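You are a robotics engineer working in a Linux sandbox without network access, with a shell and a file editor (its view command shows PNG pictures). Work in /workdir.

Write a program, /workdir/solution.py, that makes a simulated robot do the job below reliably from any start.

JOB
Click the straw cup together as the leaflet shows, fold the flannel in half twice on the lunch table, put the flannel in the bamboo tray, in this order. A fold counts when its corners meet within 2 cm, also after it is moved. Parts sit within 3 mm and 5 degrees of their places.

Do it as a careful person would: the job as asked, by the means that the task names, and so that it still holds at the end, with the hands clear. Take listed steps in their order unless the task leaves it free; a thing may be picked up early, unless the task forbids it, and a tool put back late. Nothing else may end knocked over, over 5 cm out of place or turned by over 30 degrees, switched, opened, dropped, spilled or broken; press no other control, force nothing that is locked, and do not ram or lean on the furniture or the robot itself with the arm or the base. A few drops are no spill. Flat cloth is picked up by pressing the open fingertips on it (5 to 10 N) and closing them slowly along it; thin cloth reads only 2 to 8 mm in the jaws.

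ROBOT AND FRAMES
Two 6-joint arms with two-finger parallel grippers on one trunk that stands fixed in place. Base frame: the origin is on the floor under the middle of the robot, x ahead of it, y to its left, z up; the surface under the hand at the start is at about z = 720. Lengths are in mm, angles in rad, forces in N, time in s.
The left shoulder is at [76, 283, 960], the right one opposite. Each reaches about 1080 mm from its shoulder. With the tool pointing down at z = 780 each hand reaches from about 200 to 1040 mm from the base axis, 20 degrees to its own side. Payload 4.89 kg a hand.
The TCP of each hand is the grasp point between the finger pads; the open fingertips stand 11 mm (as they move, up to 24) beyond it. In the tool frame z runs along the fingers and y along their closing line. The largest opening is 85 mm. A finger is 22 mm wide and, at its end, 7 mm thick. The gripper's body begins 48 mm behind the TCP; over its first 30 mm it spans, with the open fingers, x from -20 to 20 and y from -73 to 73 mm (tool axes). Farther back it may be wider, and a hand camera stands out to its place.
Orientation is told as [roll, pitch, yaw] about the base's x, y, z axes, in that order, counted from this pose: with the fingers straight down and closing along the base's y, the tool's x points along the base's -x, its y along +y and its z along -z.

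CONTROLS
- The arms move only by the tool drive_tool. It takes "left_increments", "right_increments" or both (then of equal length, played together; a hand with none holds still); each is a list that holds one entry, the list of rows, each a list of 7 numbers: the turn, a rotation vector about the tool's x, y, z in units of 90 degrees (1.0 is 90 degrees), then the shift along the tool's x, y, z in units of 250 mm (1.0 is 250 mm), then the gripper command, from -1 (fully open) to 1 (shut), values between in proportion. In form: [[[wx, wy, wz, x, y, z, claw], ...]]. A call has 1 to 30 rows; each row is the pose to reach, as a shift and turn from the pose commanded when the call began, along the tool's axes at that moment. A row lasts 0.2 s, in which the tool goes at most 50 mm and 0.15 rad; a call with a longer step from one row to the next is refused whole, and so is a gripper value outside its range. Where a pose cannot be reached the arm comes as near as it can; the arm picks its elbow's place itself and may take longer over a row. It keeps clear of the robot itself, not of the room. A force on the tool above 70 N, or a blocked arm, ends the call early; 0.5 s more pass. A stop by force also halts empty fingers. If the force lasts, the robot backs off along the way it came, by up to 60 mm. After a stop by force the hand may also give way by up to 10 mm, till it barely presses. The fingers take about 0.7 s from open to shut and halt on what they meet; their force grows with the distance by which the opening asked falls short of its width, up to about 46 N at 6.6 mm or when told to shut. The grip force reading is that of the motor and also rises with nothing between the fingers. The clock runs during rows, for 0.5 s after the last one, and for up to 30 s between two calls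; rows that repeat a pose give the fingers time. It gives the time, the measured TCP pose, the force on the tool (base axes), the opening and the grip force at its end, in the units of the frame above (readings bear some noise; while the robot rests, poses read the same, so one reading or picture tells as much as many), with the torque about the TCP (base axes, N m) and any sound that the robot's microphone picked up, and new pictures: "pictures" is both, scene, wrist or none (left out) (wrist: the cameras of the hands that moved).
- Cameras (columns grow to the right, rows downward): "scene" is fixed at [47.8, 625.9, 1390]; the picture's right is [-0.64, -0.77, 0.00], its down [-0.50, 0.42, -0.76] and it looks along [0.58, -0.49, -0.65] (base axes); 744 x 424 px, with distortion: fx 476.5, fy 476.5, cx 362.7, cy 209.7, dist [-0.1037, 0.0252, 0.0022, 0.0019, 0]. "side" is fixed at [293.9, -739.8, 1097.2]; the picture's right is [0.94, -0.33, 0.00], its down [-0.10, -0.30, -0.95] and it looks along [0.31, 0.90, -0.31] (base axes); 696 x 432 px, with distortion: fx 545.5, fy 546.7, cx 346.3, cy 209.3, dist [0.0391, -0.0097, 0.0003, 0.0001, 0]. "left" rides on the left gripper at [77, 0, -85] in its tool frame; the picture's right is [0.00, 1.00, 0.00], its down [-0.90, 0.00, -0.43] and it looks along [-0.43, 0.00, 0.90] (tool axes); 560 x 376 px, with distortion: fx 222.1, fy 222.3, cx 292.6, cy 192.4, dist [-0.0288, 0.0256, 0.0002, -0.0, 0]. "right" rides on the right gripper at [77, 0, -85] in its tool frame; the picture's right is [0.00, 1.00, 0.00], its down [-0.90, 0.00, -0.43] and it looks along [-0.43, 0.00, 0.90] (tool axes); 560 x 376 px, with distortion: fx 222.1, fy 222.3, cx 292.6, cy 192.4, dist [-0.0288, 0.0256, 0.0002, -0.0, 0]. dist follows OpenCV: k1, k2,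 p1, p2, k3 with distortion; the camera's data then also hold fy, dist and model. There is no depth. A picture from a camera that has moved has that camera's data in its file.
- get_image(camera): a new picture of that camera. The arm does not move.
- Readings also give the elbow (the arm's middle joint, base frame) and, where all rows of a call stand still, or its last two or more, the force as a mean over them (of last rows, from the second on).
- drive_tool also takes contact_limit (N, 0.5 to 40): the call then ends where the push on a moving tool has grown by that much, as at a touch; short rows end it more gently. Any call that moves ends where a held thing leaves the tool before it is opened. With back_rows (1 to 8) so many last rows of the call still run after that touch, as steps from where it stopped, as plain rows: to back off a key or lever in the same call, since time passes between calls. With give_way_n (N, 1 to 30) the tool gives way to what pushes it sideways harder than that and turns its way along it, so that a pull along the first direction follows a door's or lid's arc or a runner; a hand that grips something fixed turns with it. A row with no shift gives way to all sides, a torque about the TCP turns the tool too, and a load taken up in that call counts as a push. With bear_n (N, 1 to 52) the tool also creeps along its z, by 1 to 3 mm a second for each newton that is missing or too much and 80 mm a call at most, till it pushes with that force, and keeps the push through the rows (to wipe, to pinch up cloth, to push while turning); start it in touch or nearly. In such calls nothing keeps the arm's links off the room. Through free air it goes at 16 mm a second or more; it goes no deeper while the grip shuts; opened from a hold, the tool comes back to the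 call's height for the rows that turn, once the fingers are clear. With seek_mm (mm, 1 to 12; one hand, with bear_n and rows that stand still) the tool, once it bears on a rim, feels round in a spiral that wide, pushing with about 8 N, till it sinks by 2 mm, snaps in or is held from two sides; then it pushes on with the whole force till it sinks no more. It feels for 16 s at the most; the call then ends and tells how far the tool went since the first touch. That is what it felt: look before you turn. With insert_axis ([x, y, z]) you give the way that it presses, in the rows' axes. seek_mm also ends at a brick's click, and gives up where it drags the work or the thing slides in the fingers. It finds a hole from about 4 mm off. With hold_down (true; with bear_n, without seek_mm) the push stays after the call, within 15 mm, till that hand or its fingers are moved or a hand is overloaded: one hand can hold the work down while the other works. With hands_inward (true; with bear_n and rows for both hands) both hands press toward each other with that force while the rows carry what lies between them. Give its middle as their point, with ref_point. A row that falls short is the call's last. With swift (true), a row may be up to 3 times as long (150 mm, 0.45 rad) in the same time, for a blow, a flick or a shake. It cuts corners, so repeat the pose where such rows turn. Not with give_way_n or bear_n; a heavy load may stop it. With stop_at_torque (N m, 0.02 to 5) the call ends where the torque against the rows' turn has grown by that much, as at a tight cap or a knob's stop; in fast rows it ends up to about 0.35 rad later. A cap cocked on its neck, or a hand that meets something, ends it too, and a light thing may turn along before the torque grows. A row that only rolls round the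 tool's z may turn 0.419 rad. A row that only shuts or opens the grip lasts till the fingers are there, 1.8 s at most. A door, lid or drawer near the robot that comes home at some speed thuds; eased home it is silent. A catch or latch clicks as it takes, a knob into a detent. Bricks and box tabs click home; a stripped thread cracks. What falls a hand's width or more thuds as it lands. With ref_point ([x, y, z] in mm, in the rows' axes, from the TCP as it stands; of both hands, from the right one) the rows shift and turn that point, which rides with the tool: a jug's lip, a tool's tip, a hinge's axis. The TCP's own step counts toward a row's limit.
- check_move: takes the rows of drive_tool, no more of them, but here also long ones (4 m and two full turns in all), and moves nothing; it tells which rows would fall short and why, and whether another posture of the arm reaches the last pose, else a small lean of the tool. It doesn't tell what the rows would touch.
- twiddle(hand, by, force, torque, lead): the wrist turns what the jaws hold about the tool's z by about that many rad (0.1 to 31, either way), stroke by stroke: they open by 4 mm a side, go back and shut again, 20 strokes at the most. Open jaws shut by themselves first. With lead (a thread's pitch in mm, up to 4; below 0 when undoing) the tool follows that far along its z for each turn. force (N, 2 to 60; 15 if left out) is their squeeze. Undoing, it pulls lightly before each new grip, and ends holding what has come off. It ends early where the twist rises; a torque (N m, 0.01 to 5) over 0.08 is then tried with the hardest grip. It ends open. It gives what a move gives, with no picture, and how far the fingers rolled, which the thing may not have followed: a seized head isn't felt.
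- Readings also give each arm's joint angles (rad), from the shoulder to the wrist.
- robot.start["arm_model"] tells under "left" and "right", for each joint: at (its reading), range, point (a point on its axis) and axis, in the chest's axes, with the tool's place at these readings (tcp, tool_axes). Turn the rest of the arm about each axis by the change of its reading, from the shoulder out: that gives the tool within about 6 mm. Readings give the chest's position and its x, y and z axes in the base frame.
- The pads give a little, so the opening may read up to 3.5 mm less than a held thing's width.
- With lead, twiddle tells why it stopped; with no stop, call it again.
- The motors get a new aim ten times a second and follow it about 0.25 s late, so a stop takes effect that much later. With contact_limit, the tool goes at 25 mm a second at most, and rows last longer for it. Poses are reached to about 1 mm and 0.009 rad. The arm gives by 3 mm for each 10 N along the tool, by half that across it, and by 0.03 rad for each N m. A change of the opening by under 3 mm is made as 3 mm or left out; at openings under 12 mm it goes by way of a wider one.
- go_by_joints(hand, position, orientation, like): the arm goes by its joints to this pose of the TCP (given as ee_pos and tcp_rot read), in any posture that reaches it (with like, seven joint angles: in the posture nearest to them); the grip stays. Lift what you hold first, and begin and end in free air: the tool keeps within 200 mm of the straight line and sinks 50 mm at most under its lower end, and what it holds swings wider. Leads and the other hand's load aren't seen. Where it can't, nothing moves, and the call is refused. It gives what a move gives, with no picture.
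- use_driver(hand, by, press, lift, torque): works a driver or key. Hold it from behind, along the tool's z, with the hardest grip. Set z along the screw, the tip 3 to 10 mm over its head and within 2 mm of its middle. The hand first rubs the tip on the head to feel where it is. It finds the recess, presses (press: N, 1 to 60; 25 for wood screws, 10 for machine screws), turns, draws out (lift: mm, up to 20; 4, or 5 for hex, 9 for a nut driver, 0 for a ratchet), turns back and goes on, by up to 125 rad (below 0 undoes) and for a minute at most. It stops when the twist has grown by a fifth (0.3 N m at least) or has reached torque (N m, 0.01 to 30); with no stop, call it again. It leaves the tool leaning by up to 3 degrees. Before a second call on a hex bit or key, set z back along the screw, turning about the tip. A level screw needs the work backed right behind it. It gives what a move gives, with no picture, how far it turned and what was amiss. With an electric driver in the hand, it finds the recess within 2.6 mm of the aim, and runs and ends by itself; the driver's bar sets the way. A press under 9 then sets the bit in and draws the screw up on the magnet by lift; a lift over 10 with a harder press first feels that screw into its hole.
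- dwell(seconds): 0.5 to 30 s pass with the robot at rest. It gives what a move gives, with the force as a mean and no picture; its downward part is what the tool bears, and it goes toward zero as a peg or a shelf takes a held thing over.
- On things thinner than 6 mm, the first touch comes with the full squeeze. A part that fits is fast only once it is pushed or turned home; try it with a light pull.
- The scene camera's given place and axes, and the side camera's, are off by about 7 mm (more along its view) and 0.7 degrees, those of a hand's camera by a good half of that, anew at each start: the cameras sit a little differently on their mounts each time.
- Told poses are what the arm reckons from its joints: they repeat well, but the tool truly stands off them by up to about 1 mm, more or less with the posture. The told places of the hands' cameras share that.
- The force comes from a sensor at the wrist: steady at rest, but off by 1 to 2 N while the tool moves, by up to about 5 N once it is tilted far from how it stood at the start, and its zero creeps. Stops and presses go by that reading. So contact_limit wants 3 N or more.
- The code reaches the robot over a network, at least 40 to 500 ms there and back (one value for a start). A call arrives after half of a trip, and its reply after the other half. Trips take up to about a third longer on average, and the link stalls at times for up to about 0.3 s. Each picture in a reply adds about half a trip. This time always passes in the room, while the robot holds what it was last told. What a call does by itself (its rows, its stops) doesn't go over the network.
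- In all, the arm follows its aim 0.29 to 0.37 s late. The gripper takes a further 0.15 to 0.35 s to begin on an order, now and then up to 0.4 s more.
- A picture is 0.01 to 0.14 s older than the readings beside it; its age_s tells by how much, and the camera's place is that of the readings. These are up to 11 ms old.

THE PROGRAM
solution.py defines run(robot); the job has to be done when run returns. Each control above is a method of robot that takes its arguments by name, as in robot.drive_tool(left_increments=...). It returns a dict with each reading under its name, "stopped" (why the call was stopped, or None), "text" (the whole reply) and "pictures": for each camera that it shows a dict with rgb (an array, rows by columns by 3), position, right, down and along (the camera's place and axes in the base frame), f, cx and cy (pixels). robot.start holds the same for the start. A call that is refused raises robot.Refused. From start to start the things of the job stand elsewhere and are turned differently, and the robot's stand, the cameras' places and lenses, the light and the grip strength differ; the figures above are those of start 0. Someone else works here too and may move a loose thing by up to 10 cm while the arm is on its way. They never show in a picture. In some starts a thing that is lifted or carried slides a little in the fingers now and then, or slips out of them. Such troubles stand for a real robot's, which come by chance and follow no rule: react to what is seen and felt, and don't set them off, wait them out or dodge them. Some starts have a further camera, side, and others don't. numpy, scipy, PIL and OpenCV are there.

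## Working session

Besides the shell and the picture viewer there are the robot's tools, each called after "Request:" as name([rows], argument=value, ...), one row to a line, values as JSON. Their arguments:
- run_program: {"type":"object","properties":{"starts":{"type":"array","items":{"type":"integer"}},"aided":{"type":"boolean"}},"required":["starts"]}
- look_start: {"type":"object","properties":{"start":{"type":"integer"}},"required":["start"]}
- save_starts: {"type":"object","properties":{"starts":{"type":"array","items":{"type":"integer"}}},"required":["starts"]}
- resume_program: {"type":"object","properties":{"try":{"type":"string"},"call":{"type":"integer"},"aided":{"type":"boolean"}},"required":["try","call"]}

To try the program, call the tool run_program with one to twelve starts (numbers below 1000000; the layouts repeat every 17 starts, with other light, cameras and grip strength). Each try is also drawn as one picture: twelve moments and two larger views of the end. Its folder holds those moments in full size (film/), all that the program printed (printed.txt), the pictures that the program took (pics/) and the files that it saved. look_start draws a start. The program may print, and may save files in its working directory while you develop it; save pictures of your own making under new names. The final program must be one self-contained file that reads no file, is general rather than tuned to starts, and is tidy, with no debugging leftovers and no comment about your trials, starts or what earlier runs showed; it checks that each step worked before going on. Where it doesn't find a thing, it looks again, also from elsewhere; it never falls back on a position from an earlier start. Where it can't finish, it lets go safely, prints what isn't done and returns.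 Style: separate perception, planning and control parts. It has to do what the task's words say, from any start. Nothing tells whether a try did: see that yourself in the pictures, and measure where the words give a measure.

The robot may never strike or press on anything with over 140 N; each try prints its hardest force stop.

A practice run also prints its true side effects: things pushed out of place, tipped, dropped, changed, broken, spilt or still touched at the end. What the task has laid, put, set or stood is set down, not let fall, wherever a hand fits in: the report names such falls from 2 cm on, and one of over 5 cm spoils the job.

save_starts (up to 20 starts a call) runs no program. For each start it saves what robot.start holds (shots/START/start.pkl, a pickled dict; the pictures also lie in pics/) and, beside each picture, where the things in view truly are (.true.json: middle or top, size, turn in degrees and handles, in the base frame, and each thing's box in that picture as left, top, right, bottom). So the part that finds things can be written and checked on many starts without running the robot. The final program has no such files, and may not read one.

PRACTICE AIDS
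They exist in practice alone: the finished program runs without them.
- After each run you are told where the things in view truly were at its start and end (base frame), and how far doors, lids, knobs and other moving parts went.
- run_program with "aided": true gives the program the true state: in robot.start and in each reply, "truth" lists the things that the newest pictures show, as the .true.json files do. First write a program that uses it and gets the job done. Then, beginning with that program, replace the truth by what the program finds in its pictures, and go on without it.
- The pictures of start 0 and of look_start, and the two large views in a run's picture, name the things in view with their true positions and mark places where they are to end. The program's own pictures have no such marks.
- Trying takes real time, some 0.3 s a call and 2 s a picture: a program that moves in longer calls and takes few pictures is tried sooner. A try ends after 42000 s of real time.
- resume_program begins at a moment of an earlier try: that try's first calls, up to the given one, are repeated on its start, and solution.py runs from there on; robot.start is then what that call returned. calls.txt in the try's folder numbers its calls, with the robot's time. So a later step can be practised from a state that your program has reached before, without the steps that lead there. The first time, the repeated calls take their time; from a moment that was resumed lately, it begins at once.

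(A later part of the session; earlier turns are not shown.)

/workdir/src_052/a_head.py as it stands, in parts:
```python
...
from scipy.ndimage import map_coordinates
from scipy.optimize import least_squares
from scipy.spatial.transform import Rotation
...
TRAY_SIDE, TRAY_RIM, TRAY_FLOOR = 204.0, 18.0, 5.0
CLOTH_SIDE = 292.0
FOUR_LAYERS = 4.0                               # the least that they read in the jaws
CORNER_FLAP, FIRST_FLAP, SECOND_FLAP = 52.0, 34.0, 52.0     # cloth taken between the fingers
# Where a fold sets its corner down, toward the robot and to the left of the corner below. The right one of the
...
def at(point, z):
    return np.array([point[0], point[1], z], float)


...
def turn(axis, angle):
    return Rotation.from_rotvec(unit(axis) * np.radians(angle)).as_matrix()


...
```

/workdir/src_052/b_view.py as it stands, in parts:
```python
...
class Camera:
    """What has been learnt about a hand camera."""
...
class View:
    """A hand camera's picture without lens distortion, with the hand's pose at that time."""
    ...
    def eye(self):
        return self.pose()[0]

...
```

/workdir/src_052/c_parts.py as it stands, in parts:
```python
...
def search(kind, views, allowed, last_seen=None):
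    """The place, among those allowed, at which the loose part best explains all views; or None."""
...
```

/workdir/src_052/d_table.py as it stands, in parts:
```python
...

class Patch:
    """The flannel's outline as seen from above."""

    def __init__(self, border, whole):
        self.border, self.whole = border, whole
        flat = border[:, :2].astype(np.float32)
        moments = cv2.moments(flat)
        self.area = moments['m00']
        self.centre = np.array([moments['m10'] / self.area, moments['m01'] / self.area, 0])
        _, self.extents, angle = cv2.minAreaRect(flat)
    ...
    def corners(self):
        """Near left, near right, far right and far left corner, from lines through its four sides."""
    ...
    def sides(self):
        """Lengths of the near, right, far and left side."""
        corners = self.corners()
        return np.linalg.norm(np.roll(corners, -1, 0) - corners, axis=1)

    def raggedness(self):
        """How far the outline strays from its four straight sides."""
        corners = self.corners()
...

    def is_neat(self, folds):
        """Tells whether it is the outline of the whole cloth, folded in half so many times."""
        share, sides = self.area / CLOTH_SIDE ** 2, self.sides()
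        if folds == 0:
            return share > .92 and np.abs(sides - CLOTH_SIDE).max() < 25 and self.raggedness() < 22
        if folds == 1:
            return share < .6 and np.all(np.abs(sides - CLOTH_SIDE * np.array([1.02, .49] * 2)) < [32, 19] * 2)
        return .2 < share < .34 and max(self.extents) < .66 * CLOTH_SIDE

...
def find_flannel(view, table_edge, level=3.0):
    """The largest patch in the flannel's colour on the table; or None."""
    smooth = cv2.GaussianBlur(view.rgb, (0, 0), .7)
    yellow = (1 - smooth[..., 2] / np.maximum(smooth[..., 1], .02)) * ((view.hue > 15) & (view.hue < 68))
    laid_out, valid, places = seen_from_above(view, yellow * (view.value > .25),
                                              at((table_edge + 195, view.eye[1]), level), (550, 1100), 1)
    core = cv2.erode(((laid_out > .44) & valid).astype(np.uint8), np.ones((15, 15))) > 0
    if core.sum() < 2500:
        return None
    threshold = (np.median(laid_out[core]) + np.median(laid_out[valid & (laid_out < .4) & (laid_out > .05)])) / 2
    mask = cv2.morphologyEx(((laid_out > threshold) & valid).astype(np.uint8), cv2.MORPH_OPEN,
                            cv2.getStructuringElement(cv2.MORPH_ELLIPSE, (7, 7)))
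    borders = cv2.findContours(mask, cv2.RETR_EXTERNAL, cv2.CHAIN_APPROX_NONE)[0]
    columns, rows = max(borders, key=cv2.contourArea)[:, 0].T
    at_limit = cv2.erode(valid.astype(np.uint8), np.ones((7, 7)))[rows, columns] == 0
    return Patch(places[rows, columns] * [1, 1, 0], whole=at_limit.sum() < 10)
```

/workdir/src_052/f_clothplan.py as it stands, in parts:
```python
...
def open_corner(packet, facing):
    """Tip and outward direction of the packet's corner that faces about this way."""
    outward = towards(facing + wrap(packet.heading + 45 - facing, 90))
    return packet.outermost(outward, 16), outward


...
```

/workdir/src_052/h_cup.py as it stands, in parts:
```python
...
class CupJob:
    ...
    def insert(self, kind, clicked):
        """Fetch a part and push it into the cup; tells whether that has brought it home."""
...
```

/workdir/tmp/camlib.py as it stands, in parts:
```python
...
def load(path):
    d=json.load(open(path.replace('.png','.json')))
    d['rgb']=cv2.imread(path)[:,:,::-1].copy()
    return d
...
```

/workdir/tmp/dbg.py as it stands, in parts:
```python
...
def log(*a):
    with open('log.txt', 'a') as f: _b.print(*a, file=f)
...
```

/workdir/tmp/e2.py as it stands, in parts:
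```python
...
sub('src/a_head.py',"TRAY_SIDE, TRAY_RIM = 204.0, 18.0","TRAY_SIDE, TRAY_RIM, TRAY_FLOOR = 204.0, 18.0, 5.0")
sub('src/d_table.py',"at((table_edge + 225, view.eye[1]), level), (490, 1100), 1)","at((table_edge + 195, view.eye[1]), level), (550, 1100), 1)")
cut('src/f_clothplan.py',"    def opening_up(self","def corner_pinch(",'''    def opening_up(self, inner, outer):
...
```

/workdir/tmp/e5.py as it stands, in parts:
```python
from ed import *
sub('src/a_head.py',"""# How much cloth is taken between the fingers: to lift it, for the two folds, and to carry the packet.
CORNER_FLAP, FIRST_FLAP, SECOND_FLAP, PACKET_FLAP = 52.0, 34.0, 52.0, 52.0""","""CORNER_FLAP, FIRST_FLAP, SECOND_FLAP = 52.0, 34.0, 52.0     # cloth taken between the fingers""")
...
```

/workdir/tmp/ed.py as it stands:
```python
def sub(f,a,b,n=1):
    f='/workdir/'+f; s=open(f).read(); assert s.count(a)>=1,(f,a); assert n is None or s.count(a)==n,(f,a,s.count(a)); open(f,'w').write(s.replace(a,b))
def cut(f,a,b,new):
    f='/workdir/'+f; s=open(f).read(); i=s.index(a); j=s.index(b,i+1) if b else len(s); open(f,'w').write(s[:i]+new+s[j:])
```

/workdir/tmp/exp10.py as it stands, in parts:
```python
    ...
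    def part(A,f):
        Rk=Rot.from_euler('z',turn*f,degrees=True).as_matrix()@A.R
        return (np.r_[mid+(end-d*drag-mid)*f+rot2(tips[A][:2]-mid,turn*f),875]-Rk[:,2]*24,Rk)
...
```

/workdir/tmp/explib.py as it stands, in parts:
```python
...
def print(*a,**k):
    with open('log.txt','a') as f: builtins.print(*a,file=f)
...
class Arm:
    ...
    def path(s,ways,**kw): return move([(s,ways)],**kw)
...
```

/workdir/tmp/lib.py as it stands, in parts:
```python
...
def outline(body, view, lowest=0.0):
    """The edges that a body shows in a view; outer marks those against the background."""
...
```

View /workdir/tmp/m.png

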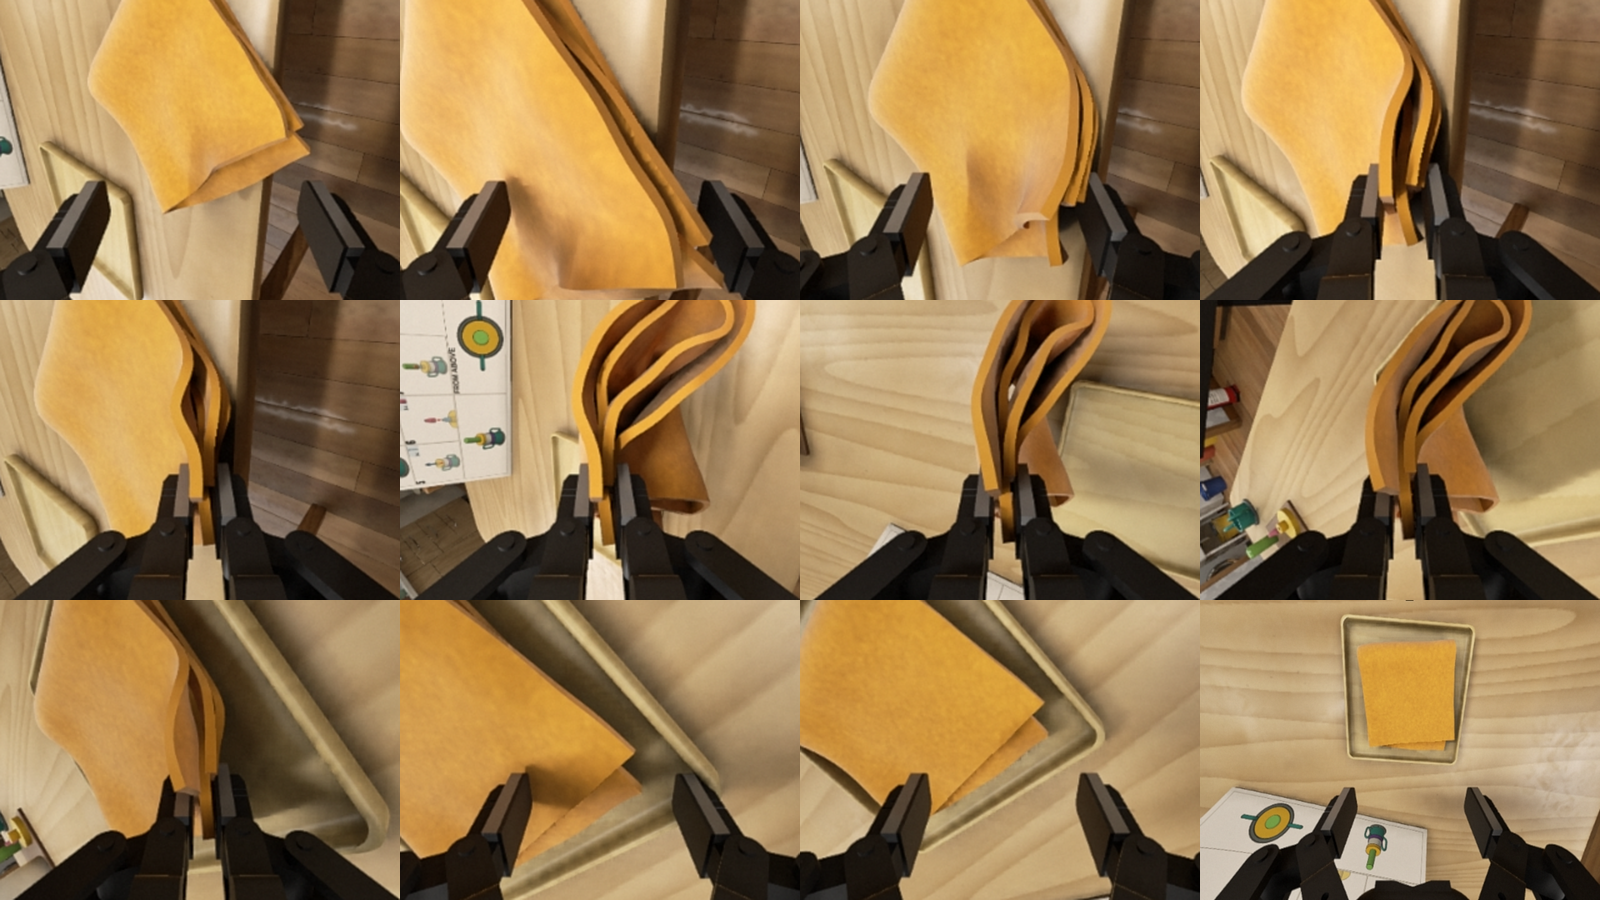

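```bash
cd /workdir && cat tmp/mm.py; python3 - <<'E'
from PIL import Image
ims=[Image.open(f'runs/052_start408/pics/{n}.png') for n in ('120_right','124_right','132_left','136_right')]
W=Image.new('RGB',(1120,752))
for i,m in enumerate(ims): W.paste(m,((i%2)*560,(i//2)*376))
W.save('tmp/m.png')
E
```

```text
import sys
from PIL import Image
d=sys.argv[1]; ns=sys.argv[2:]
W,H=400,300
m=Image.new('RGB',(W*4,H*((len(ns)+3)//4)))
for i,n in enumerate(ns):
    im=Image.open(f'/workdir/runs/{d}/pics/{n}.png' if '_' in n else f'/workdir/runs/{d}/pics/{n}_left.png')
    m.paste((im if '_' in n else im.crop((132,90,452,330))).resize((W,H),Image.LANCZOS),(i%4*W,i//4*H))
m.save('/workdir/tmp/m.png')
```

View /workdir/tmp/m.png

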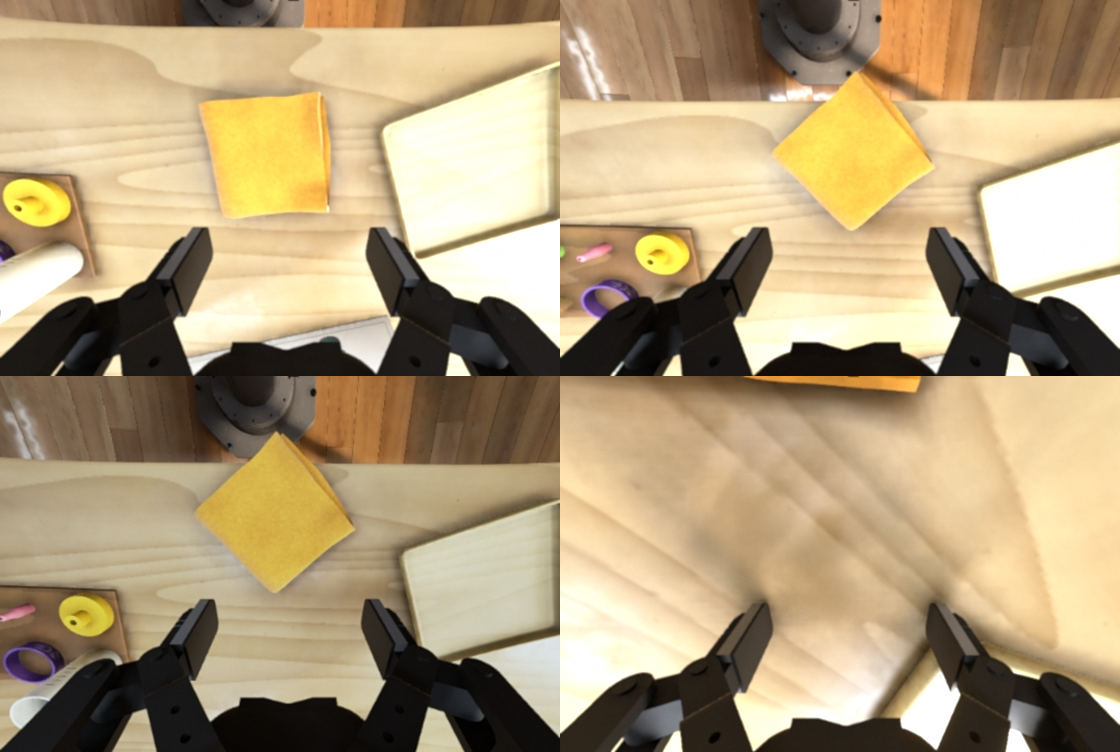

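```bash
cd /workdir && python3 tmp/pk5.py 052 404 407 409 411 415; grep -n "def find_flannel" -A16 src_044/d_table.py | head -8; cat tmp/peek.py tmp/res.py
```

```text
404
  seen g           z   0 y   0 l   B -235  375    3 |    3   -3    6 |    9   -1   11 |    6   -2   29 | c  -90   -2 max  9
  seen g           z   0 y   0 l   B -323   70    1 |    3   -1    6 |   10   -0   11 |    6   -2   29 | c  -91   -2 max  10
  peek g85.2/0.0   z 158 y  75 l31 B   40  -58    1 |    3   -2    6 |   10   -3   11 |    5   -3   29 | c  -89   20 max  10
  peek g85.2/0.1   z  90 y  89 l38 B    6   -1    1 |    3   -1    6 |   10   -0   11 |    6   -2   29 | c  -91   -2 max  10
  peek g85.2/0.1   z   9 y  89 l38 B   36   -2    1 |    3   -1    6 |   10   -0   11 |    6   -2   29 | c  -91   -2 max  10
  peek g67.2/0.1   z  52 y  89 l38 B   25   -1   33 |    1   -3   11 |    4    1   25 |   -6   -9   37 | c  -76   -3 max  14
  peek g19.2/1.1   z  44 y  89 l38 B    1   -1   33 |    2   -2   10 |    7    2   23 |    6   -6   30 | c  -76   -3 max  8
  peek g10.0/24.0  z  39 y  89 l38 B   -1   -1   30 |    4   -2    8 |   11    2   20 |   11   -6   26 | c  -72   -2 max  13
  peek g10.0/23.2  z 222 y  89 l38 B   -1   -1  213 |    4   -2    8 |   12    2   19 |   12   -6   25 | c  -24    0 max  13
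  peek g9.5/22.6   z 223 y   5 l15 B    2   -1  214 |    0   -5    8 |    3   -1   22 |    1   -9   27 | c  -11   -8 max  9
  peek g9.5/22.6   z 164 y -50 l38 B   -3    1  155 |    4   -7    7 |   12   -5   19 |   12  -15   24 | c  -28   -6 max  19
  peek g10.0/23.6  z  46 y -50 l38 B   -2    1   36 |    4   -7    8 |   12   -5   20 |   12  -14   25 | c  -73   -5 max  18
  peek g53.6/0.1   z  40 y -50 l16 B    0    2    8 |    7   -8    5 |   16   -5   11 |   14  -15   20 | c  -86   -6 max  21
  peek g53.6/0.1   z  99 y -50 l15 B   -1    1    8 |    7   -8    5 |   16   -4   10 |   14  -15   20 | c  -87   -5 max  20
  seen g85.2/0.2   z 205 y  -0 l8  B   42  -35    8 |    8   -8    5 |   16   -3   10 |   14  -14   20 | c  -87  -10 max  20
407
  seen g           z   0 y   0 l   B -291  446    3 |    3   -3    6 |    6    5   11 |    3   -1   26 | c  -93    3 max  9
  seen g           z   0 y   0 l   B -416   48   -1 |    3   -3    8 |    7    5   14 |    3   -2   29 | c  -92    2 max  9
  peek g84.9/0.1   z 157 y  73 l31 B   42  -65   -1 |    2   -4    8 |    8    3   14 |    2   -3   29 | c  -89   23 max  9
  peek g84.9/0.0   z  90 y  86 l38 B   10   -6   -1 |    3   -3    8 |    7    4   14 |    3   -2   29 | c  -92    2 max  9
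  peek g84.9/0.0   z   8 y  86 l38 B   40   -6   -1 |    3   -3    8 |    7    4   14 |    3   -2   29 | c  -92    2 max  9
  peek g66.7/0.1   z  52 y  86 l38 B   27   -7   39 |   -1   -3    9 |    3    6   21 |   -6   -7   32 | c  -76    2 max  16
  peek g18.3/1.3   z  44 y  86 l38 B    3   -8   38 |    1   -3    7 |    6    7   18 |    4   -5   25 | c  -76    3 max  12
  peek g8.7/44.3   z  40 y  86 l38 B    1   -8   36 |    3   -2    5 |   11    7   15 |   12   -5   19 | c  -72    4 max  13
  peek g8.7/44.1   z 222 y  86 l38 B    1   -8  218 |    2   -3    5 |   11    7   15 |   12   -6   19 | c  -29    4 max  14
  peek g8.7/43.2   z 222 y   2 l32 B    2   -6  219 |    1   -5    5 |    8    4   15 |    8  -10   20 | c  -24    1 max  14
  peek g9.3/44.3   z  44 y -12 l39 B    2   -5   41 |    2   -6    5 |   10    3   15 |   10  -10   19 | c  -76    2 max  14
  peek g53.6/0.0   z  40 y -12 l17 B    8   -4    8 |    1   -9    6 |    9    3    9 |    9  -14   17 | c  -92    0 max  17
  peek g53.6/0.0   z  99 y -12 l15 B    6   -4    8 |    1   -9    6 |    9    3    9 |    9  -14   17 | c  -92    0 max  17
  seen g85.2/0.0   z 205 y   0 l8  B   79  -55    8 |    2   -9    6 |    9    4    9 |   10  -14   17 | c  -92   -7 max  17
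409
  seen g           z   0 y   0 l   B -223  469    3 |   -2   -2    8 |   -6  -12   12 |   -6    1   31 | c  -99    2 max  13
  seen g           z   0 y   0 l   B -355  147   -1 |   -1   -3   10 |   -5  -12   14 |   -4    0   32 | c  -97    2 max  13
  peek g85.3/0.0   z 157 y  72 l31 B   51  -61   -1 |   -2   -3   10 |   -8  -10   14 |   -4    1   32 | c  -94   25 max  13
  peek g85.3/0.0   z  91 y  86 l38 B   19    2   -1 |   -1   -3   10 |   -5  -12   14 |   -4    0   32 | c  -97    2 max  13
  peek g85.3/0.1   z   9 y  86 l38 B   30    1  -16 |   18   -2   26 |   14  -11   29 |   15    1   48 | c  -78    2 max  18
  peek g66.8/0.0   z  53 y  86 l38 B   20    1   28 |   -4   -7   27 |   -5  -16   31 |  -35  -11   44 | c  -66    2 max  36
  peek g19.5/1.1   z  44 y  86 l38 B   -3    1   28 |   12   -3   15 |   13  -17   24 |   -4   -8   20 | c  -66    2 max  21
  peek g10.4/37.3  z  40 y  86 l38 B   -6    1   25 |   12   -3   16 |   15  -17   23 |    2   -8   16 | c  -62    2 max  23
  peek g10.4/36.3  z 222 y  86 l38 B   -6    1  207 |   12   -3   16 |   15  -17   23 |    2   -8   16 | c  -20    0 max  23
  peek g9.9/34.8   z 223 y   0 l20 B   -2    1  207 |    7   -1   19 |    8  -19   28 |   -2  -10   16 | c  -15   -4 max  21
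  peek g9.9/34.8   z 133 y -42 l38 B   -6    2  119 |   12   -1   15 |   16  -20   21 |    3  -12   16 | c  -30    1 max  25
  peek g9.9/36.3   z  46 y -42 l39 B   -5    3   32 |   11   -2   14 |   16  -21   21 |    2  -13   15 | c  -65   -1 max  26
  peek g54.3/0.6   z  40 y -43 l17 B   10    3    8 |    2   -3    7 |    4  -20   11 |    2  -14   32 | c  -91    1 max  20
  peek g54.3/0.1   z 100 y -42 l15 B   10    4    8 |    1   -3    5 |    2  -20   10 |    3  -13   30 | c  -91   -1 max  20
  seen g85.3/0.0   z 205 y  -0 l8  B   47  -44    8 |    1   -3    5 |    3  -20   10 |    3  -13   30 | c  -91   -5 max  20
411
  seen g           z   0 y   0 l   B -274  480    3 |   -3    0    6 |   -2   -1   11 |    2    1   28 | c  -94    5 max  5
  seen g           z   0 y   0 l   B -423   53    1 |   -2   -1    6 |   -1   -1   12 |    3   -0   29 | c  -93    4 max  5
  peek g85.3/0.1   z 158 y  76 l31 B   47  -61    1 |   -2   -0    6 |   -1   -1   12 |    3   -1   29 | c  -90   25 max  5
  peek g85.3/0.2   z  90 y  89 l38 B   13   -0    1 |   -2   -1    6 |   -1   -1   12 |    3   -0   29 | c  -93    5 max  5
  peek g85.3/0.1   z   9 y  89 l38 B   43   -1    1 |   -2   -1    6 |   -1   -1   12 |    3   -0   29 | c  -93    5 max  5
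  peek g67.1/0.1   z  53 y  89 l38 B   28   -2   40 |   -4    1    7 |   -5    0   15 |  -11   -8   33 | c  -76    6 max  14
  peek g19.2/0.3   z  44 y  89 l38 B    6   -3   41 |   -3    2    4 |   -2    2   11 |    2   -4   23 | c  -78    6 max  8
  peek g9.1/36.8   z  40 y  89 l38 B    3   -2   38 |    0    1    2 |    2    1    8 |   10   -5   18 | c  -76    7 max  12
  peek g9.1/36.6   z 222 y  89 l38 B    4   -2  220 |   -1    1    3 |    1    1    8 |    9   -5   18 | c  -31    5 max  12
  peek g9.1/35.6   z 223 y   4 l29 B    4   -1  221 |   -1    1    3 |    0    0    8 |    7   -8   20 | c  -30   -0 max  11
  peek g9.1/36.3   z  90 y -18 l38 B    2   -0   87 |   -0   -1    3 |    2   -3    9 |    9  -10   18 | c  -65    3 max  14
  peek g9.1/36.3   z  46 y -18 l38 B    3   -1   44 |   -1   -1    3 |    2   -2    8 |    9   -9   18 | c  -78    5 max  13
  peek g54.1/0.1   z  39 y -17 l16 B    7   -0    8 |   -1   -1    6 |    2   -2   11 |    9  -12   17 | c  -93    3 max  15
  peek g54.1/0.0   z  98 y -18 l15 B    6   -0    8 |   -1   -1    6 |    2   -2   11 |    9  -12   16 | c  -93    5 max  15
  seen g85.3/0.0   z 205 y  -0 l8  B   78  -59    8 |   -1   -1    6 |    2   -1   11 |   10  -11   16 | c  -93   -6 max  15
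415
  seen g           z   0 y   0 l   B -321  324    3 |    1   -2    5 |    2  -13    4 |   -1  -10   17 | c  -94   -5 max  13
  seen g           z   0 y   0 l   B -377   -8  -14 |    7   -1   14 |    8  -14   17 |    6  -10   32 | c  -87   -6 max  16
  peek g85.2/0.1   z 157 y  73 l31 B   44  -51  -14 |    6   -3   14 |    5  -15   17 |    4  -12   32 | c  -85   15 max  16
  peek g85.2/0.0   z  90 y  86 l38 B   10    9  -14 |    7   -1   14 |    8  -14   17 |    6  -10   32 | c  -87   -5 max  16
  peek g85.2/0.1   z   9 y  86 l38 B   27    9  -19 |    9   -1   10 |   15  -13   17 |   19  -10   37 | c  -74   -5 max  22
  peek g67.2/0.2   z  53 y  86 l38 B   18    9   25 |    6   -1   28 |   11  -15   34 |   -1  -18   46 | c  -62   -5 max  18
  peek g19.6/0.9   z  45 y  86 l38 B   -5    8   26 |   14   -3   21 |   19  -18   25 |   12  -18   36 | c  -63   -5 max  26
  peek g10.0/38.6  z  40 y  86 l38 B   -8    8   24 |   15   -3   20 |   19  -18   26 |   17  -18   32 | c  -60   -4 max  26
  peek g9.6/38.3   z 221 y  86 l38 B   -7    9  205 |   14   -3   20 |   18  -18   26 |   17  -18   32 | c  -16   -4 max  25
  peek g9.6/38.2   z 222 y   1 l23 B   -3    8  203 |    7    1   24 |   11  -18   33 |    7  -20   36 | c  -12   -9 max  21
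  peek g9.6/37.5   z 118 y -35 l38 B   -8   10  102 |   14   -1   21 |   19  -21   27 |   16  -24   32 | c  -34   -7 max  29
  peek g9.6/38.0   z  45 y -35 l38 B   -8   10   29 |   15   -2   21 |   19  -21   27 |   16  -24   31 | c  -61   -6 max  29
  peek g54.0/0.1   z  41 y -35 l17 B   12   10    8 |    5   -5    5 |    1  -25    5 |    3  -25   19 | c  -92   -6 max  25
  peek g54.0/0.0   z  99 y -35 l15 B   10   10    8 |    5   -5    5 |    1  -25    5 |    3  -25   20 | c  -92   -6 max  25
  seen g84.8/0.0   z 206 y   0 l8  B   60  -39    8 |    6   -4    5 |    4  -25    5 |    6  -25   20 | c  -91  -19 max  25
146:def find_flannel(view, table_edge, level=3.0):
147-    """The largest patch in the flannel's colour on the table; or None."""
148-    smooth = cv2.GaussianBlur(view.rgb, (0, 0), .7)
149-    yellow = (1 - smooth[..., 2] / np.maximum(smooth[..., 1], .02)) * ((view.hue > 15) & (view.hue < 68))
150-    laid_out, valid, places = seen_from_above(view, yellow * (view.value > .25),
151-                                              at((table_edge + 225, view.eye[1]), level), (490, 1100), 1)
152-    core = cv2.erode(((laid_out > .44) & valid).astype(np.uint8), np.ones((15, 15))) > 0
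153-    if core.sum() < 2500:

def _fn():
    import sys
    fn = []; f = sys._getframe()
    while f: fn.append(f.f_code.co_name); f = f.f_back
    return set(fn)
_play5 = Rig._play
def _play6(s, poses, lenient, **o):
    fn = _fn()
    on = _T and fn & _PEEK and not {'look_down', 'feel_heights', 'park'} & fn and 'pictures' not in o
    if on: o['pictures'] = 'wrist'
    r = _play5(s, poses, lenient, **o)
    if on and any('flannel' in t['name'] for t in s.readings.get('truth', [])): _cloth('peek')
    return r
Rig._play = _play6
_rfc = Rig._rows_for_a_call
def _rfc2(arm, rows):
    fn = _fn(); n = _rfc(arm, rows)
    return min(n, 7) if _T and 'fold_once' in fn and 'turn_over' in fn and 'pinch' not in fn else n
Rig._rows_for_a_call = staticmethod(_rfc2)
def _rfc3(arm, rows):
    fn = _fn(); n = _rfc2(arm, rows)
    return min(n, 12) if _T and "carry_to_tray" in fn and not {"bring_to_edge", "look_down", "park"} & fn and len(rows) > 14 else n
Rig._rows_for_a_call = staticmethod(_rfc3)


_CAP = 1e9
_PEEK = {'carry_to_tray'}
def _MAIN(robot):
    st = dict(robot.start); st.setdefault('arm_model', {s: {'point': [[60, y, 960]]} for s, y in (('left', 420), ('right', -420))})
    class R:
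        start = st; Refused = robot.Refused
        drive_tool = staticmethod(robot.drive_tool); check_move = staticmethod(robot.check_move)
    rig, scene = Rig(R), Scene()
    scene.edge, by = _STATE[:2]
    scene.board = Rectangle(np.array([700, by - 115, 8.0]), 0, np.array([[700, by, 8.0]]))
    rig.right.camera.mount = np.array(_STATE[2]) / [1, 1, 1, 57, 57, 57]
    job = FlannelJob(rig, scene)
    job.lies_neatly(2)
    persist(rig, job.put_in_tray, 1)
```

```bash
cd /workdir && python3 - <<'E'
import glob,re,numpy as np
for d in sorted(glob.glob('runs/052_start*')):
    L=open(d+'/log.txt').read().split('\n')
    e=[l for l in L if 'EDGE' in l][0]
    i=[k for k,l in enumerate(L) if l.startswith('>> put_in_tray')][0]
    pre=[l for l in L[:i] if 'CLOTH seen' in l][-1]; post=[l for l in L[i:] if 'CLOTH seen' in l][0]
    pp=[l for l in L[:i] if l.startswith('<< observe')][-1]; qq=[l for l in L[i:] if l.startswith('<< observe')][0]
    C=np.array(eval(re.search(r'\[\[.*?\]\]',post)[0]));C0=np.array(eval(re.search(r'\[\[.*?\]\]',pre)[0]))
    print(d[-3:], e[:30], 'over', np.round(float(e.split()[1])-C[np.argsort(C[:,2]),0]), 'y',C[:,1].mean(), 'c0',re.search(r' c (\[.*?\])',pre)[1],re.search(r' c (\[.*?\])',pp)[1], 'c1',re.search(r' c (\[.*?\])',post)[1],re.search(r' c (\[.*?\]) hd \S+',qq)[0], re.search(r'mount (\[.*?\])',e)[1])
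E
cat tmp/dbg.py | head -120
```

```text
402    EDGE 446.0 -404.0 board Rec over [23. 33. 23. 28.] y 18.5 c0 [582.0, 44.0] [582.0, 47.0] c1 [514.0, 20.0]  c [512.0, 22.0] hd 43.4 [-2.32, 1.18, 2.65, -0.48, -0.16, -0.1]
403    EDGE 397.0 -403.0 board Rec over [31. 26. 30. 29.] y 153.75 c0 [539.0, 190.0] [538.0, 187.0] c1 [461.0, 157.0]  c [462.0, 154.0] hd 44.0 [-0.48, -0.49, 4.28, 0.13, -0.0, -0.0]
404    EDGE 346.0 -404.0 board Rec over [21. 24. 31. 27.] y 61.25 c0 [487.0, 88.0] [487.0, 90.0] c1 [416.0, 58.0]  c [415.0, 61.0] hd 43.6 [3.73, -1.28, 3.66, 0.06, 0.09, -0.0]
405    EDGE 349.0 -401.0 board Rec over [29. 29. 30. 28.] y 14.0 c0 [488.0, 45.0] [489.0, 43.0] c1 [413.0, 15.0]  c [416.0, 15.0] hd 44.7 [-3.5, -5.48, 6.2, 0.15, -0.01, 0.02]
406    EDGE 398.0 -402.0 board Rec over [21. 21. 19. 24.] y 113.25 c0 [555.0, 139.0] [558.0, 140.0] c1 [472.0, 108.0]  c [474.0, 110.0] hd 40.7 [-1.11, -3.68, 0.86, -0.4, -0.08, -0.02]
407    EDGE 446.0 -404.0 board Rec over [28. 31. 35. 31.] y 20.0 c0 [589.0, 41.0] [590.0, 42.0] c1 [510.0, 16.0]  c [511.0, 18.0] hd 41.1 [-0.23, -2.26, 1.46, -0.08, 0.05, 0.04]
408    EDGE 349.0 -401.0 board Rec over [26. 27. 34. 32.] y 122.25 c0 [498.0, 149.0] [498.0, 148.0] c1 [415.0, 119.0]  c [389.0, 137.0] hd -44.8 [1.82, 1.65, -1.6, -0.24, 0.13, 0.04]
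409    EDGE 397.0 -403.0 board Rec over [32. 31. 28. 28.] y 115.25 c0 [551.0, 146.0] [549.0, 143.0] c1 [462.0, 114.0]  c [463.0, 111.0] hd 40.6 [3.76, 1.13, 3.85, -0.19, 0.24, 0.08]
410    EDGE 297.0 -403.0 board Rec over [25. 30. 35. 29.] y 54.75 c0 [423.0, 80.0] [423.0, 81.0] c1 [362.0, 53.0]  c [361.0, 55.0] hd 43.7 [0.5, -2.71, -0.79, -0.65, 0.19, 0.07]
411    EDGE 448.0 -402.0 board Rec over [25. 23. 24. 28.] y 48.5 c0 [603.0, 83.0] [604.0, 84.0] c1 [516.0, 52.0]  c [517.0, 54.0] hd 44.5 [-0.01, 1.25, 3.01, -0.06, 0.13, 0.06]
412    EDGE 447.0 -403.0 board Rec over [30. 26. 26. 30.] y -13.0 c0 [603.0, 24.0] [603.0, 23.0] c1 [514.0, -9.0]  c [516.0, -9.0] hd 43.6 [-2.29, -0.24, -2.92, -0.43, 0.22, 0.13]
415    EDGE 398.0 -402.0 board Rec over [22. 29. 31. 29.] y -38.0 c0 [523.0, -22.0] [524.0, -23.0] c1 [462.0, -43.0]  c [463.0, -44.0] hd 41.4 [-0.0, 3.26, -1.95, -0.15, 0.2, 0.11]


# ======== debugging tail ========
import time as _time, builtins as _b, traceback as _tb
np.set_printoptions(precision=1, suppress=True, linewidth=250)
_T = {}; _T0 = _time.time(); _RIG = []
_TN = dict(holder='holder', liner='liner', band='band', lid='lid', straw='blue', mouthpiece='mouth', cover='green')
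def log(*a):
    with open('log.txt', 'a') as f: _b.print(*a, file=f)
def _truth(n):
    return next((t for k, t in _T.items() if n in k), None)
def _l(v, d=1): return np.round(np.asarray(v, float), d).tolist()
def _fmt(x):
    if isinstance(x, Kind): return x.name
    if isinstance(x, Body):
        t = _truth(_TN[x.kind.name]); s = f'{x.kind.name} mid {_l(x.middle)} ax {_l(x.axis, 3)}'
        if t and np.linalg.norm(x.foot) > 250:
            s += f" ERR {_l(x.point(36 if x.kind is HOLDER else x.kind.height / 2) - np.array(t['centre']) + 720 * Z)} tilt {x.tilt:.0f}/{t['tilt']}"
        return s
    if isinstance(x, Way): return f'Way({_l(x.place)} yaw {attitude(x.axes, 0)[1]:.0f} lean {angle_between(-Z, x.axes[:, 2]):.0f})'
    if isinstance(x, Patch): return f'Patch(whole {x.whole} area {x.area / 292 ** 2:.3f} c {_l(x.centre[:2], 0)} hd {x.heading:.1f} sides {_l(x.sides(), 0)} rag {x.raggedness():.0f} corners {_l(x.corners()[:, :2], 0)} tips {_l([x.outermost(towards(x.heading + a), 6)[:2] for a in (135, -135, -45, 45)])})'
    if isinstance(x, Rectangle): return f'Rect({_l(x.centre)} {x.heading})'
    if isinstance(x, Tip): return f'Tip({_l(x.place[:2], 0)} {heading(x.inward):.0f} f{x.fault:.0f})'
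    if isinstance(x, (tuple, list)): return '(' + ', '.join(_fmt(y) for y in x) + ')'
    if isinstance(x, np.ndarray): return str(_l(x))
    if isinstance(x, float): return f'{x:.2f}'
    if isinstance(x, Arm): return x.side
    if isinstance(x, (int, bool, str, type(None), np.bool_)): return str(x)
    return '.'
def _cloth(tag):
    t = _truth('flannel')
    if t:
        C = np.array(t['own_corners']); log(f'   CLOTH {tag}', _l(C - 720 * Z, 0), 'open', t['lies_open'], 'top', t['top_z'] - 720, 'c', t['centre'][:2], 'max', round(max(distance(a, b) for a in C for b in C)))
def _trace(owner, name, after=None):
    f = owner[name] if isinstance(owner, dict) else getattr(owner, name)
    def g(*a, **k):
        if not isinstance(owner, dict): log(f'>> {name}', *(_fmt(x) for x in a[1:]))
        try: r = f(*a, **k)
        except Trouble as e:
            log(f'!! {name}: {e}'); raise
        if r is not None or isinstance(owner, dict): log(f'<< {name}', _fmt(a[0]) if isinstance(owner, dict) else '', _fmt(r))
        if after: after(a, r)
        return r
    if isinstance(owner, dict): owner[name] = g
    else: setattr(owner, name, g)
_play = Rig._play
def _play2(s, poses, lenient, **o):
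    r = _play(s, poses, lenient, **o); R = s.readings
    for t in R.get('truth', []): _T[t['name']] = t
    extra = ' | '.join(l for l in R['text'].split('\n') if not any(k in l.split(':')[0] for k in ('time_s', 'ee_pos', 'tcp_rot', 'contact_force', 'mean force', 'ft_torque', 'finger_gap', 'grip_force', 'joint angles', 'elbow', 'joints allow', 'chest', 'stops so far', 'stopped')))
    for a, w in poses.items():
        log(f"   {R['time_s']} {a.side[0]} n{len(w)} {_l(w[-1].place)} > {_l(a.tcp)} y{a.yaw:.0f} l{angle_between(-Z, a.tool_axes[:, 2]):.0f} F{_l(a.force)} g{a.gap}/{R[a.side + '_grip_force']}", *o.values(), str(r or '')[:75], extra)
    return r
Rig._play = _play2
def _parts(a, r):
    for n, k in _TN.items():
        t = _truth(k)
        if t: log('   TRUE', n, _l(np.array(t['centre']) - 720 * Z, 0), t['yaw'], t['tilt'], _l(np.array(t['foot_top_z']) - 720, 0))
def _one(a, r):
    k = a[1].kind if isinstance(a[1], Body) else a[1]; arm = a[0].arm
    if isinstance(r, Body): log('   HELD', _fmt(r.carried(arm.tcp, arm.tool_axes)))
    else: log('   SEEN', _fmt(a[0].scene.bodies[k]))
def _surveyed(a, r):
    s = a[0].scene; t = _truth('lunch'); log('   EDGE', s.edge, t and s.edge - t['top'][0], 'board', _fmt(s.board), _truth('board') and _truth('board')['centre'], 'mount', _l(a[0].arm.camera.mount * [1, 1, 1, 57, 57, 57], 2), 'table', a[0].rig.table_height)
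    for b in s.bodies.values(): log('   SEEN', _fmt(b))
_ag = agreement
def _ag2(b, views, lowest=None):
    import sys
    r = _ag(b, views, lowest)
    if sys._getframe(1).f_code.co_name in ('sight_cup', 'is_still_there'): log(f'   AGREE {r:.2f}', _fmt(b))
    return r
agreement = _ag2
for _n in ('search', 'search_seated', 'find_flannel', 'find_rectangle'): _trace(globals(), _n)
_trace(Lookout, 'survey', _surveyed); _trace(Lookout, 'take_stock', _surveyed); _trace(CupJob, 'bring_over_cup', _one); _trace(CupJob, 'assemble', _parts); _trace(Lookout, 'sight_cup', _one); _trace(CupJob, 'aim_straw', _one)
for _n in ('look_closely', 'search_widely'): _trace(Lookout, _n)
for _n in ('reach_for', 'move_holder', 'pick_up', 'lower_into_cup', 'press_from_above', 'add', 'take_back', 'lay_aside'): _trace(CupJob, _n)
for _n in ('let_go', 'feel_for_hole', 'tap_for_hole', 'press'): _trace(Arm, _n)
_trace(FlannelJob, 'observe', lambda a, r: _cloth('seen'))
for _n in ('corners_to_lift', 'lay_out', 'keep_to_the_strip', 'lies_neatly', 'slide', 'carry_to_tray', 'fold_once', 'fold_again', 'put_in_tray', 'feel_heights', 'pinch'): _trace(FlannelJob, _n)
_trace(FlannelJob, 'find_tray', lambda a, r: log('   TRUE tray', _truth('bamboo') and (_truth('bamboo')['centre'], _truth('bamboo')['yaw'] % 90)))
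_run = run
def run(robot):
    for t in robot.start.get('truth', []): _T[t['name']] = t
    try: _MAIN(robot)
    except Exception: log(_tb.format_exc()); raise
    finally: log('REAL', round(_time.time() - _T0))
_MAIN = _run
```

```bash
cd /workdir/tmp && cat ed.py && python3 - <<'E'
from ed import *
sub('src/d_table.py',"""    def is_neat(self, folds):""","""    def moved_onto(self, part, spin):
        \"\"\"This outline, turned by about spin and shifted so that it runs through the places of a part of it.\"\"\"
        polygon = (self.border - self.centre)[:, :2].astype(np.float32)

        def strays(pose):
            places = (part - at(pose, 0)) @ turn(Z, pose[2])
            return [cv2.pointPolygonTest(polygon, (float(x), float(y)), True) for x, y, _ in places[::3]]

        start = np.r_[part.mean(0)[:2], spin]
        pose = start + least_squares(lambda step: strays(start + step - 100), np.full(3, 100.0),
                                     diff_step=.003, loss='soft_l1').x - 100
        return Patch((self.border - self.centre) @ turn(Z, pose[2]).T + at(pose, 0), True)

    def is_neat(self, folds):""")
sub('src/d_table.py',"at((table_edge + 195, view.eye[1]), level), (550, 1100), 1)","at((table_edge + BRINK + 230, view.eye[1]), level), (460, 1100), 1)")
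sub('src/a_head.py',"CLOTH_SIDE = 292.0\n","CLOTH_SIDE = 292.0\nBRINK = 8.0                                     # of the table, left out because the floor may look like the flannel\n")
E
cd /workdir && python3 tmp/build.py && ls tmp/*.py | head -80; cat runs/052_start409/pics/120_right.json | head -c 600; ls runs/052_start409/pics | grep png | tr '\n' ' '
```

```text
def sub(f,a,b,n=1):
    f='/workdir/'+f; s=open(f).read(); assert s.count(a)>=1,(f,a); assert n is None or s.count(a)==n,(f,a,s.count(a)); open(f,'w').write(s.replace(a,b))
def cut(f,a,b,new):
    f='/workdir/'+f; s=open(f).read(); i=s.index(a); j=s.index(b,i+1) if b else len(s); open(f,'w').write(s[:i]+new+s[j:])
2075 lines
tmp/an11.py
tmp/build.py
tmp/camlib.py
tmp/cases.py
tmp/ce.py
tmp/ce2.py
tmp/ce3.py
tmp/cm.py
tmp/col.py
tmp/cuponly.py
tmp/dbg.py
tmp/dec.py
tmp/drop.py
tmp/e1.py
tmp/e10.py
tmp/e11.py
tmp/e12.py
tmp/e13.py
tmp/e14.py
tmp/e15.py
tmp/e16.py
tmp/e17.py
tmp/e18.py
tmp/e19.py
tmp/e2.py
tmp/e20.py
tmp/e21.py
tmp/e22.py
tmp/e23.py
tmp/e24.py
tmp/e25.py
tmp/e26.py
tmp/e27.py
tmp/e28.py
tmp/e29.py
tmp/e3.py
tmp/e4.py
tmp/e40.py
tmp/e5.py
tmp/e6.py
tmp/e7.py
tmp/e8.py
tmp/e9.py
tmp/ed.py
tmp/ev.py
tmp/exp10.py
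tmp/exp11.py
tmp/exp12.py
tmp/exp13.py
tmp/exp14.py
tmp/exp14_full.py
tmp/exp7.py
tmp/exp8.py
tmp/exp9.py
tmp/explib.py
tmp/f1pics.py
tmp/f2pics.py
tmp/fs2.py
tmp/fs3.py
tmp/fs4.py
tmp/fs5.py
tmp/fs6.py
tmp/full.py
tmp/g1.py
tmp/geo.py
tmp/hem.py
tmp/lib.py
tmp/logtool.py
tmp/mkres.py
tmp/mm.py
tmp/mock.py
tmp/mont.py
tmp/nocup.py
tmp/packs.py
tmp/peek.py
tmp/pinchview.py
tmp/pk.py
tmp/pk1.py
tmp/pk2.py
tmp/pk3.py
{"position": [570.1, 144.9, 857.6], "right": [-0.0712, 0.9974, -0.0016], "down": [0.9007, 0.065, 0.4296], "along": [0.4286, 0.0291, -0.903], "f": 222.1, "cx": 292.6, "cy": 192.4, "fy": 222.3, "dist": [-0.0288, 0.0256, 0.0002, -0.0, 0], "model": "radial", "age_s": 0.108}000_left.png 000_right.png 000_scene.png 000_side.png 002_right.png 003_right.png 008_right.png 010_right.png 011_right.png 013_right.png 015_right.png 016_right.png 020_right.png 027_right.png 029_right.png 030_right.png 033_left.png 040_left.png 041_left.png 072_right.png 079_right.png 103_right.png 119_right.png 120_right.png 121_right.png 122_right.png 123_right.png 126_left.png 128_left.png 129_left.png 130_left.png 131_left.png 133_left.png 134_left.png 135_left.png 136_left.png 138_left.png 139_left.png 140_left.png 141_left.png 142_left.png 143_left.png 
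```

```bash
cd /workdir/tmp && python3 - <<'E'
from ed import *
cut('src/d_table.py',"    def moved_onto(","    def is_neat(",'''    def moved_onto(self, part, spin):
        """This outline, turned by about spin and shifted so that it runs through the places of a part of it."""
        def moved(pose):
            return (self.border - self.centre) @ turn(Z, pose[2]).T + at(pose, 0)

        fit = minimize(lambda pose: strays(part[::3], moved(pose)).sum(), at(part.mean(0), spin), method='Powell')
        return Patch(moved(fit.x), True)

''')
sub('src/d_table.py','''        corners = self.corners()
        polygon = corners[:, :2].astype(np.float32)
        strays = [abs(cv2.pointPolygonTest(polygon, (float(x), float(y)), True)) for x, y, _ in self.border[::4]]
        return max(max(strays), max(np.linalg.norm(self.border - c, axis=1).min() for c in corners))
''','''        corners = self.corners()
        return max(strays(self.border[::4], corners).max(), strays(corners, self.border).max())
''')
sub('src/d_table.py','''class Patch:
''','''def strays(places, outline):
    """How far each of the places lies off a closed outline."""
    polygon = outline[:, :2].astype(np.float32)
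    return np.abs([cv2.pointPolygonTest(polygon, (float(x), float(y)), True) for x, y, _ in places])


class Patch:
''')
sub('src/a_head.py',"import least_squares","import least_squares, minimize")
E
cd /workdir && python3 tmp/build.py && cat tmp/lib.py | head -40; cat runs/052_start409/calls.txt | sed -n 116,128p | cut -c1-200
```

```text
2074 lines
"""Assemble the straw cup, fold the flannel twice and put it in the bamboo tray.

Lengths are in mm and angles in degrees. x and y are those of the robot's base;
z is the height above the table top.
"""
import re
from collections import namedtuple
from dataclasses import dataclass, replace
from functools import partial
from itertools import combinations, product

import cv2
import numpy as np
from scipy.ndimage import map_coordinates
from scipy.optimize import least_squares
from scipy.spatial.transform import Rotation

# ---------------------------------------------------------------------------
# What is known of the robot and the things
# ---------------------------------------------------------------------------

TABLE_HEIGHT = 720.0
WIDE_OPEN = 85.0
CAMERA_PLACE = np.array([77.0, 0.0, -85.0])     # in the tool frame
SHOULDER_LEVEL, WRIST_LENGTH, WRIST_REACH = 240.0, 242.0, 897.0
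GIVE = .3                                       # mm for each N along the tool
TRAVEL_LEVEL = 215.0
BOARD_SIDES, BOARD_THICKNESS = (165.0, 230.0), 8.0
HANDLE_MIDDLE, HANDLE_TOP = 55.0, 72.0
STAND_TOP = 45.0
TRAY_SIDE, TRAY_RIM = 204.0, 18.0
CLOTH_SIDE = 292.0
FLAP = 53.0                                     # cloth that is taken between the fingers for a fold
FIRST_FOLD_LINE = 151.0
SECOND_FOLD_OVERSHOOT = 5.0
CORNER_FLAP = 52.0
CARRYING_LEAN, PIN = -10.0, .7
CLICK_FORCE, SEATING_FORCE, SIDEWAYS_FORCE = 52.0, 22.0, 14.0

X, Y, Z = np.eye(3)
```

```bash
cd /workdir && cat > tmp/fit_ev.py <<'E'
import glob,re,json,sys,time,numpy as np
from PIL import Image
sys.path.insert(0,'/workdir'); import solution as S
def view(p,cam):
    j=json.load(open(p[:-4]+'.json')); j['rgb']=np.array(Image.open(p).convert('RGB'))
    r,d,a=(np.array(j[k]) for k in ('right','down','along'))
    tx=-.903*d-.43*a; tz=-.43*d+.903*a; ax=np.column_stack([tx,r,tz])
    tcp=np.array(j['position'])-720*S.Z-ax@S.CAMERA_PLACE
    return S.View(j,cam,720,tcp,ax,85)
for d in sorted(glob.glob(f'/workdir/runs/{sys.argv[1]}_start*')):
    L=open(d+'/log.txt').read().split('\n')
    e=[l for l in L if 'EDGE' in l][0]; edge=float(e.split()[1]); cam=S.Camera(); cam.mount=np.array(eval(re.search(r'mount (\[.*?\])',e)[1]))/[1,1,1,57,57,57]
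    i=[k for k,l in enumerate(L) if l.startswith('>> put_in_tray')][0]
    C=np.array(eval(re.search(r'\[\[.*?\]\]',[l for l in L[i:] if 'CLOTH seen' in l][0])[0]))
    P=sorted(glob.glob(d+'/pics/*_right.png')); view(P[1],cam)
    hi=[p for p in P if abs(json.load(open(p[:-4]+'.json'))['position'][2]-1020)<5]
    t=time.time()
    a=S.find_flannel(view(hi[-2],cam),edge,12); v=view(hi[-1],cam); b=S.find_flannel(v,edge,12); old=S.find_flannel(v,edge-80,8)
    f=a.moved_onto(b.border[b.border[:,0]>edge+S.BRINK+3],45); part=b.border[b.border[:,0]>edge+S.BRINK+3]
    tr=np.array([C[:,0].min(),C[:,1].mean()])
    print(d[-3:],'whole',b.whole,'old',np.round(S.open_corner(old,180)[0][:2]-tr),'fit',np.round(S.open_corner(f,180)[0][:2]-tr),'hd',round(old.heading%90),round(f.heading%90),'res',S.strays(part,f.border).mean().round(1),round(time.time()-t,1))
E
python3 tmp/fit_ev.py 052
```

```text
402 whole True old [1. 9.] fit [1. 6.] hd 43 44 res 1.2 0.3
403 whole True old [0. 2.] fit [0. 1.] hd 44 45 res 0.8 0.3
404 whole True old [-2.  3.] fit [-0.  2.] hd 44 44 res 0.4 0.3
405 whole True old [-1.  2.] fit [2. 0.] hd 45 45 res 0.8 0.3
406 whole True old [-1.  5.] fit [0. 3.] hd 41 41 res 0.6 0.3
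407 whole True old [0. 7.] fit [1. 5.] hd 41 41 res 0.6 0.3
408 whole True old [-40.  79.] fit [2. 1.] hd 43 41 res 0.7 0.3
409 whole True old [1. 2.] fit [-0.  2.] hd 41 41 res 0.7 0.2
410 whole True old [-1.  5.] fit [1. 4.] hd 44 44 res 0.6 0.3
411 whole True old [-2.  1.] fit [0. 2.] hd 44 44 res 0.8 0.2
412 whole True old [-1.  1.] fit [1. 2.] hd 44 43 res 0.9 0.3
415 whole True old [-0. -2.] fit [-1. -6.] hd 41 43 res 1.7 0.3
```

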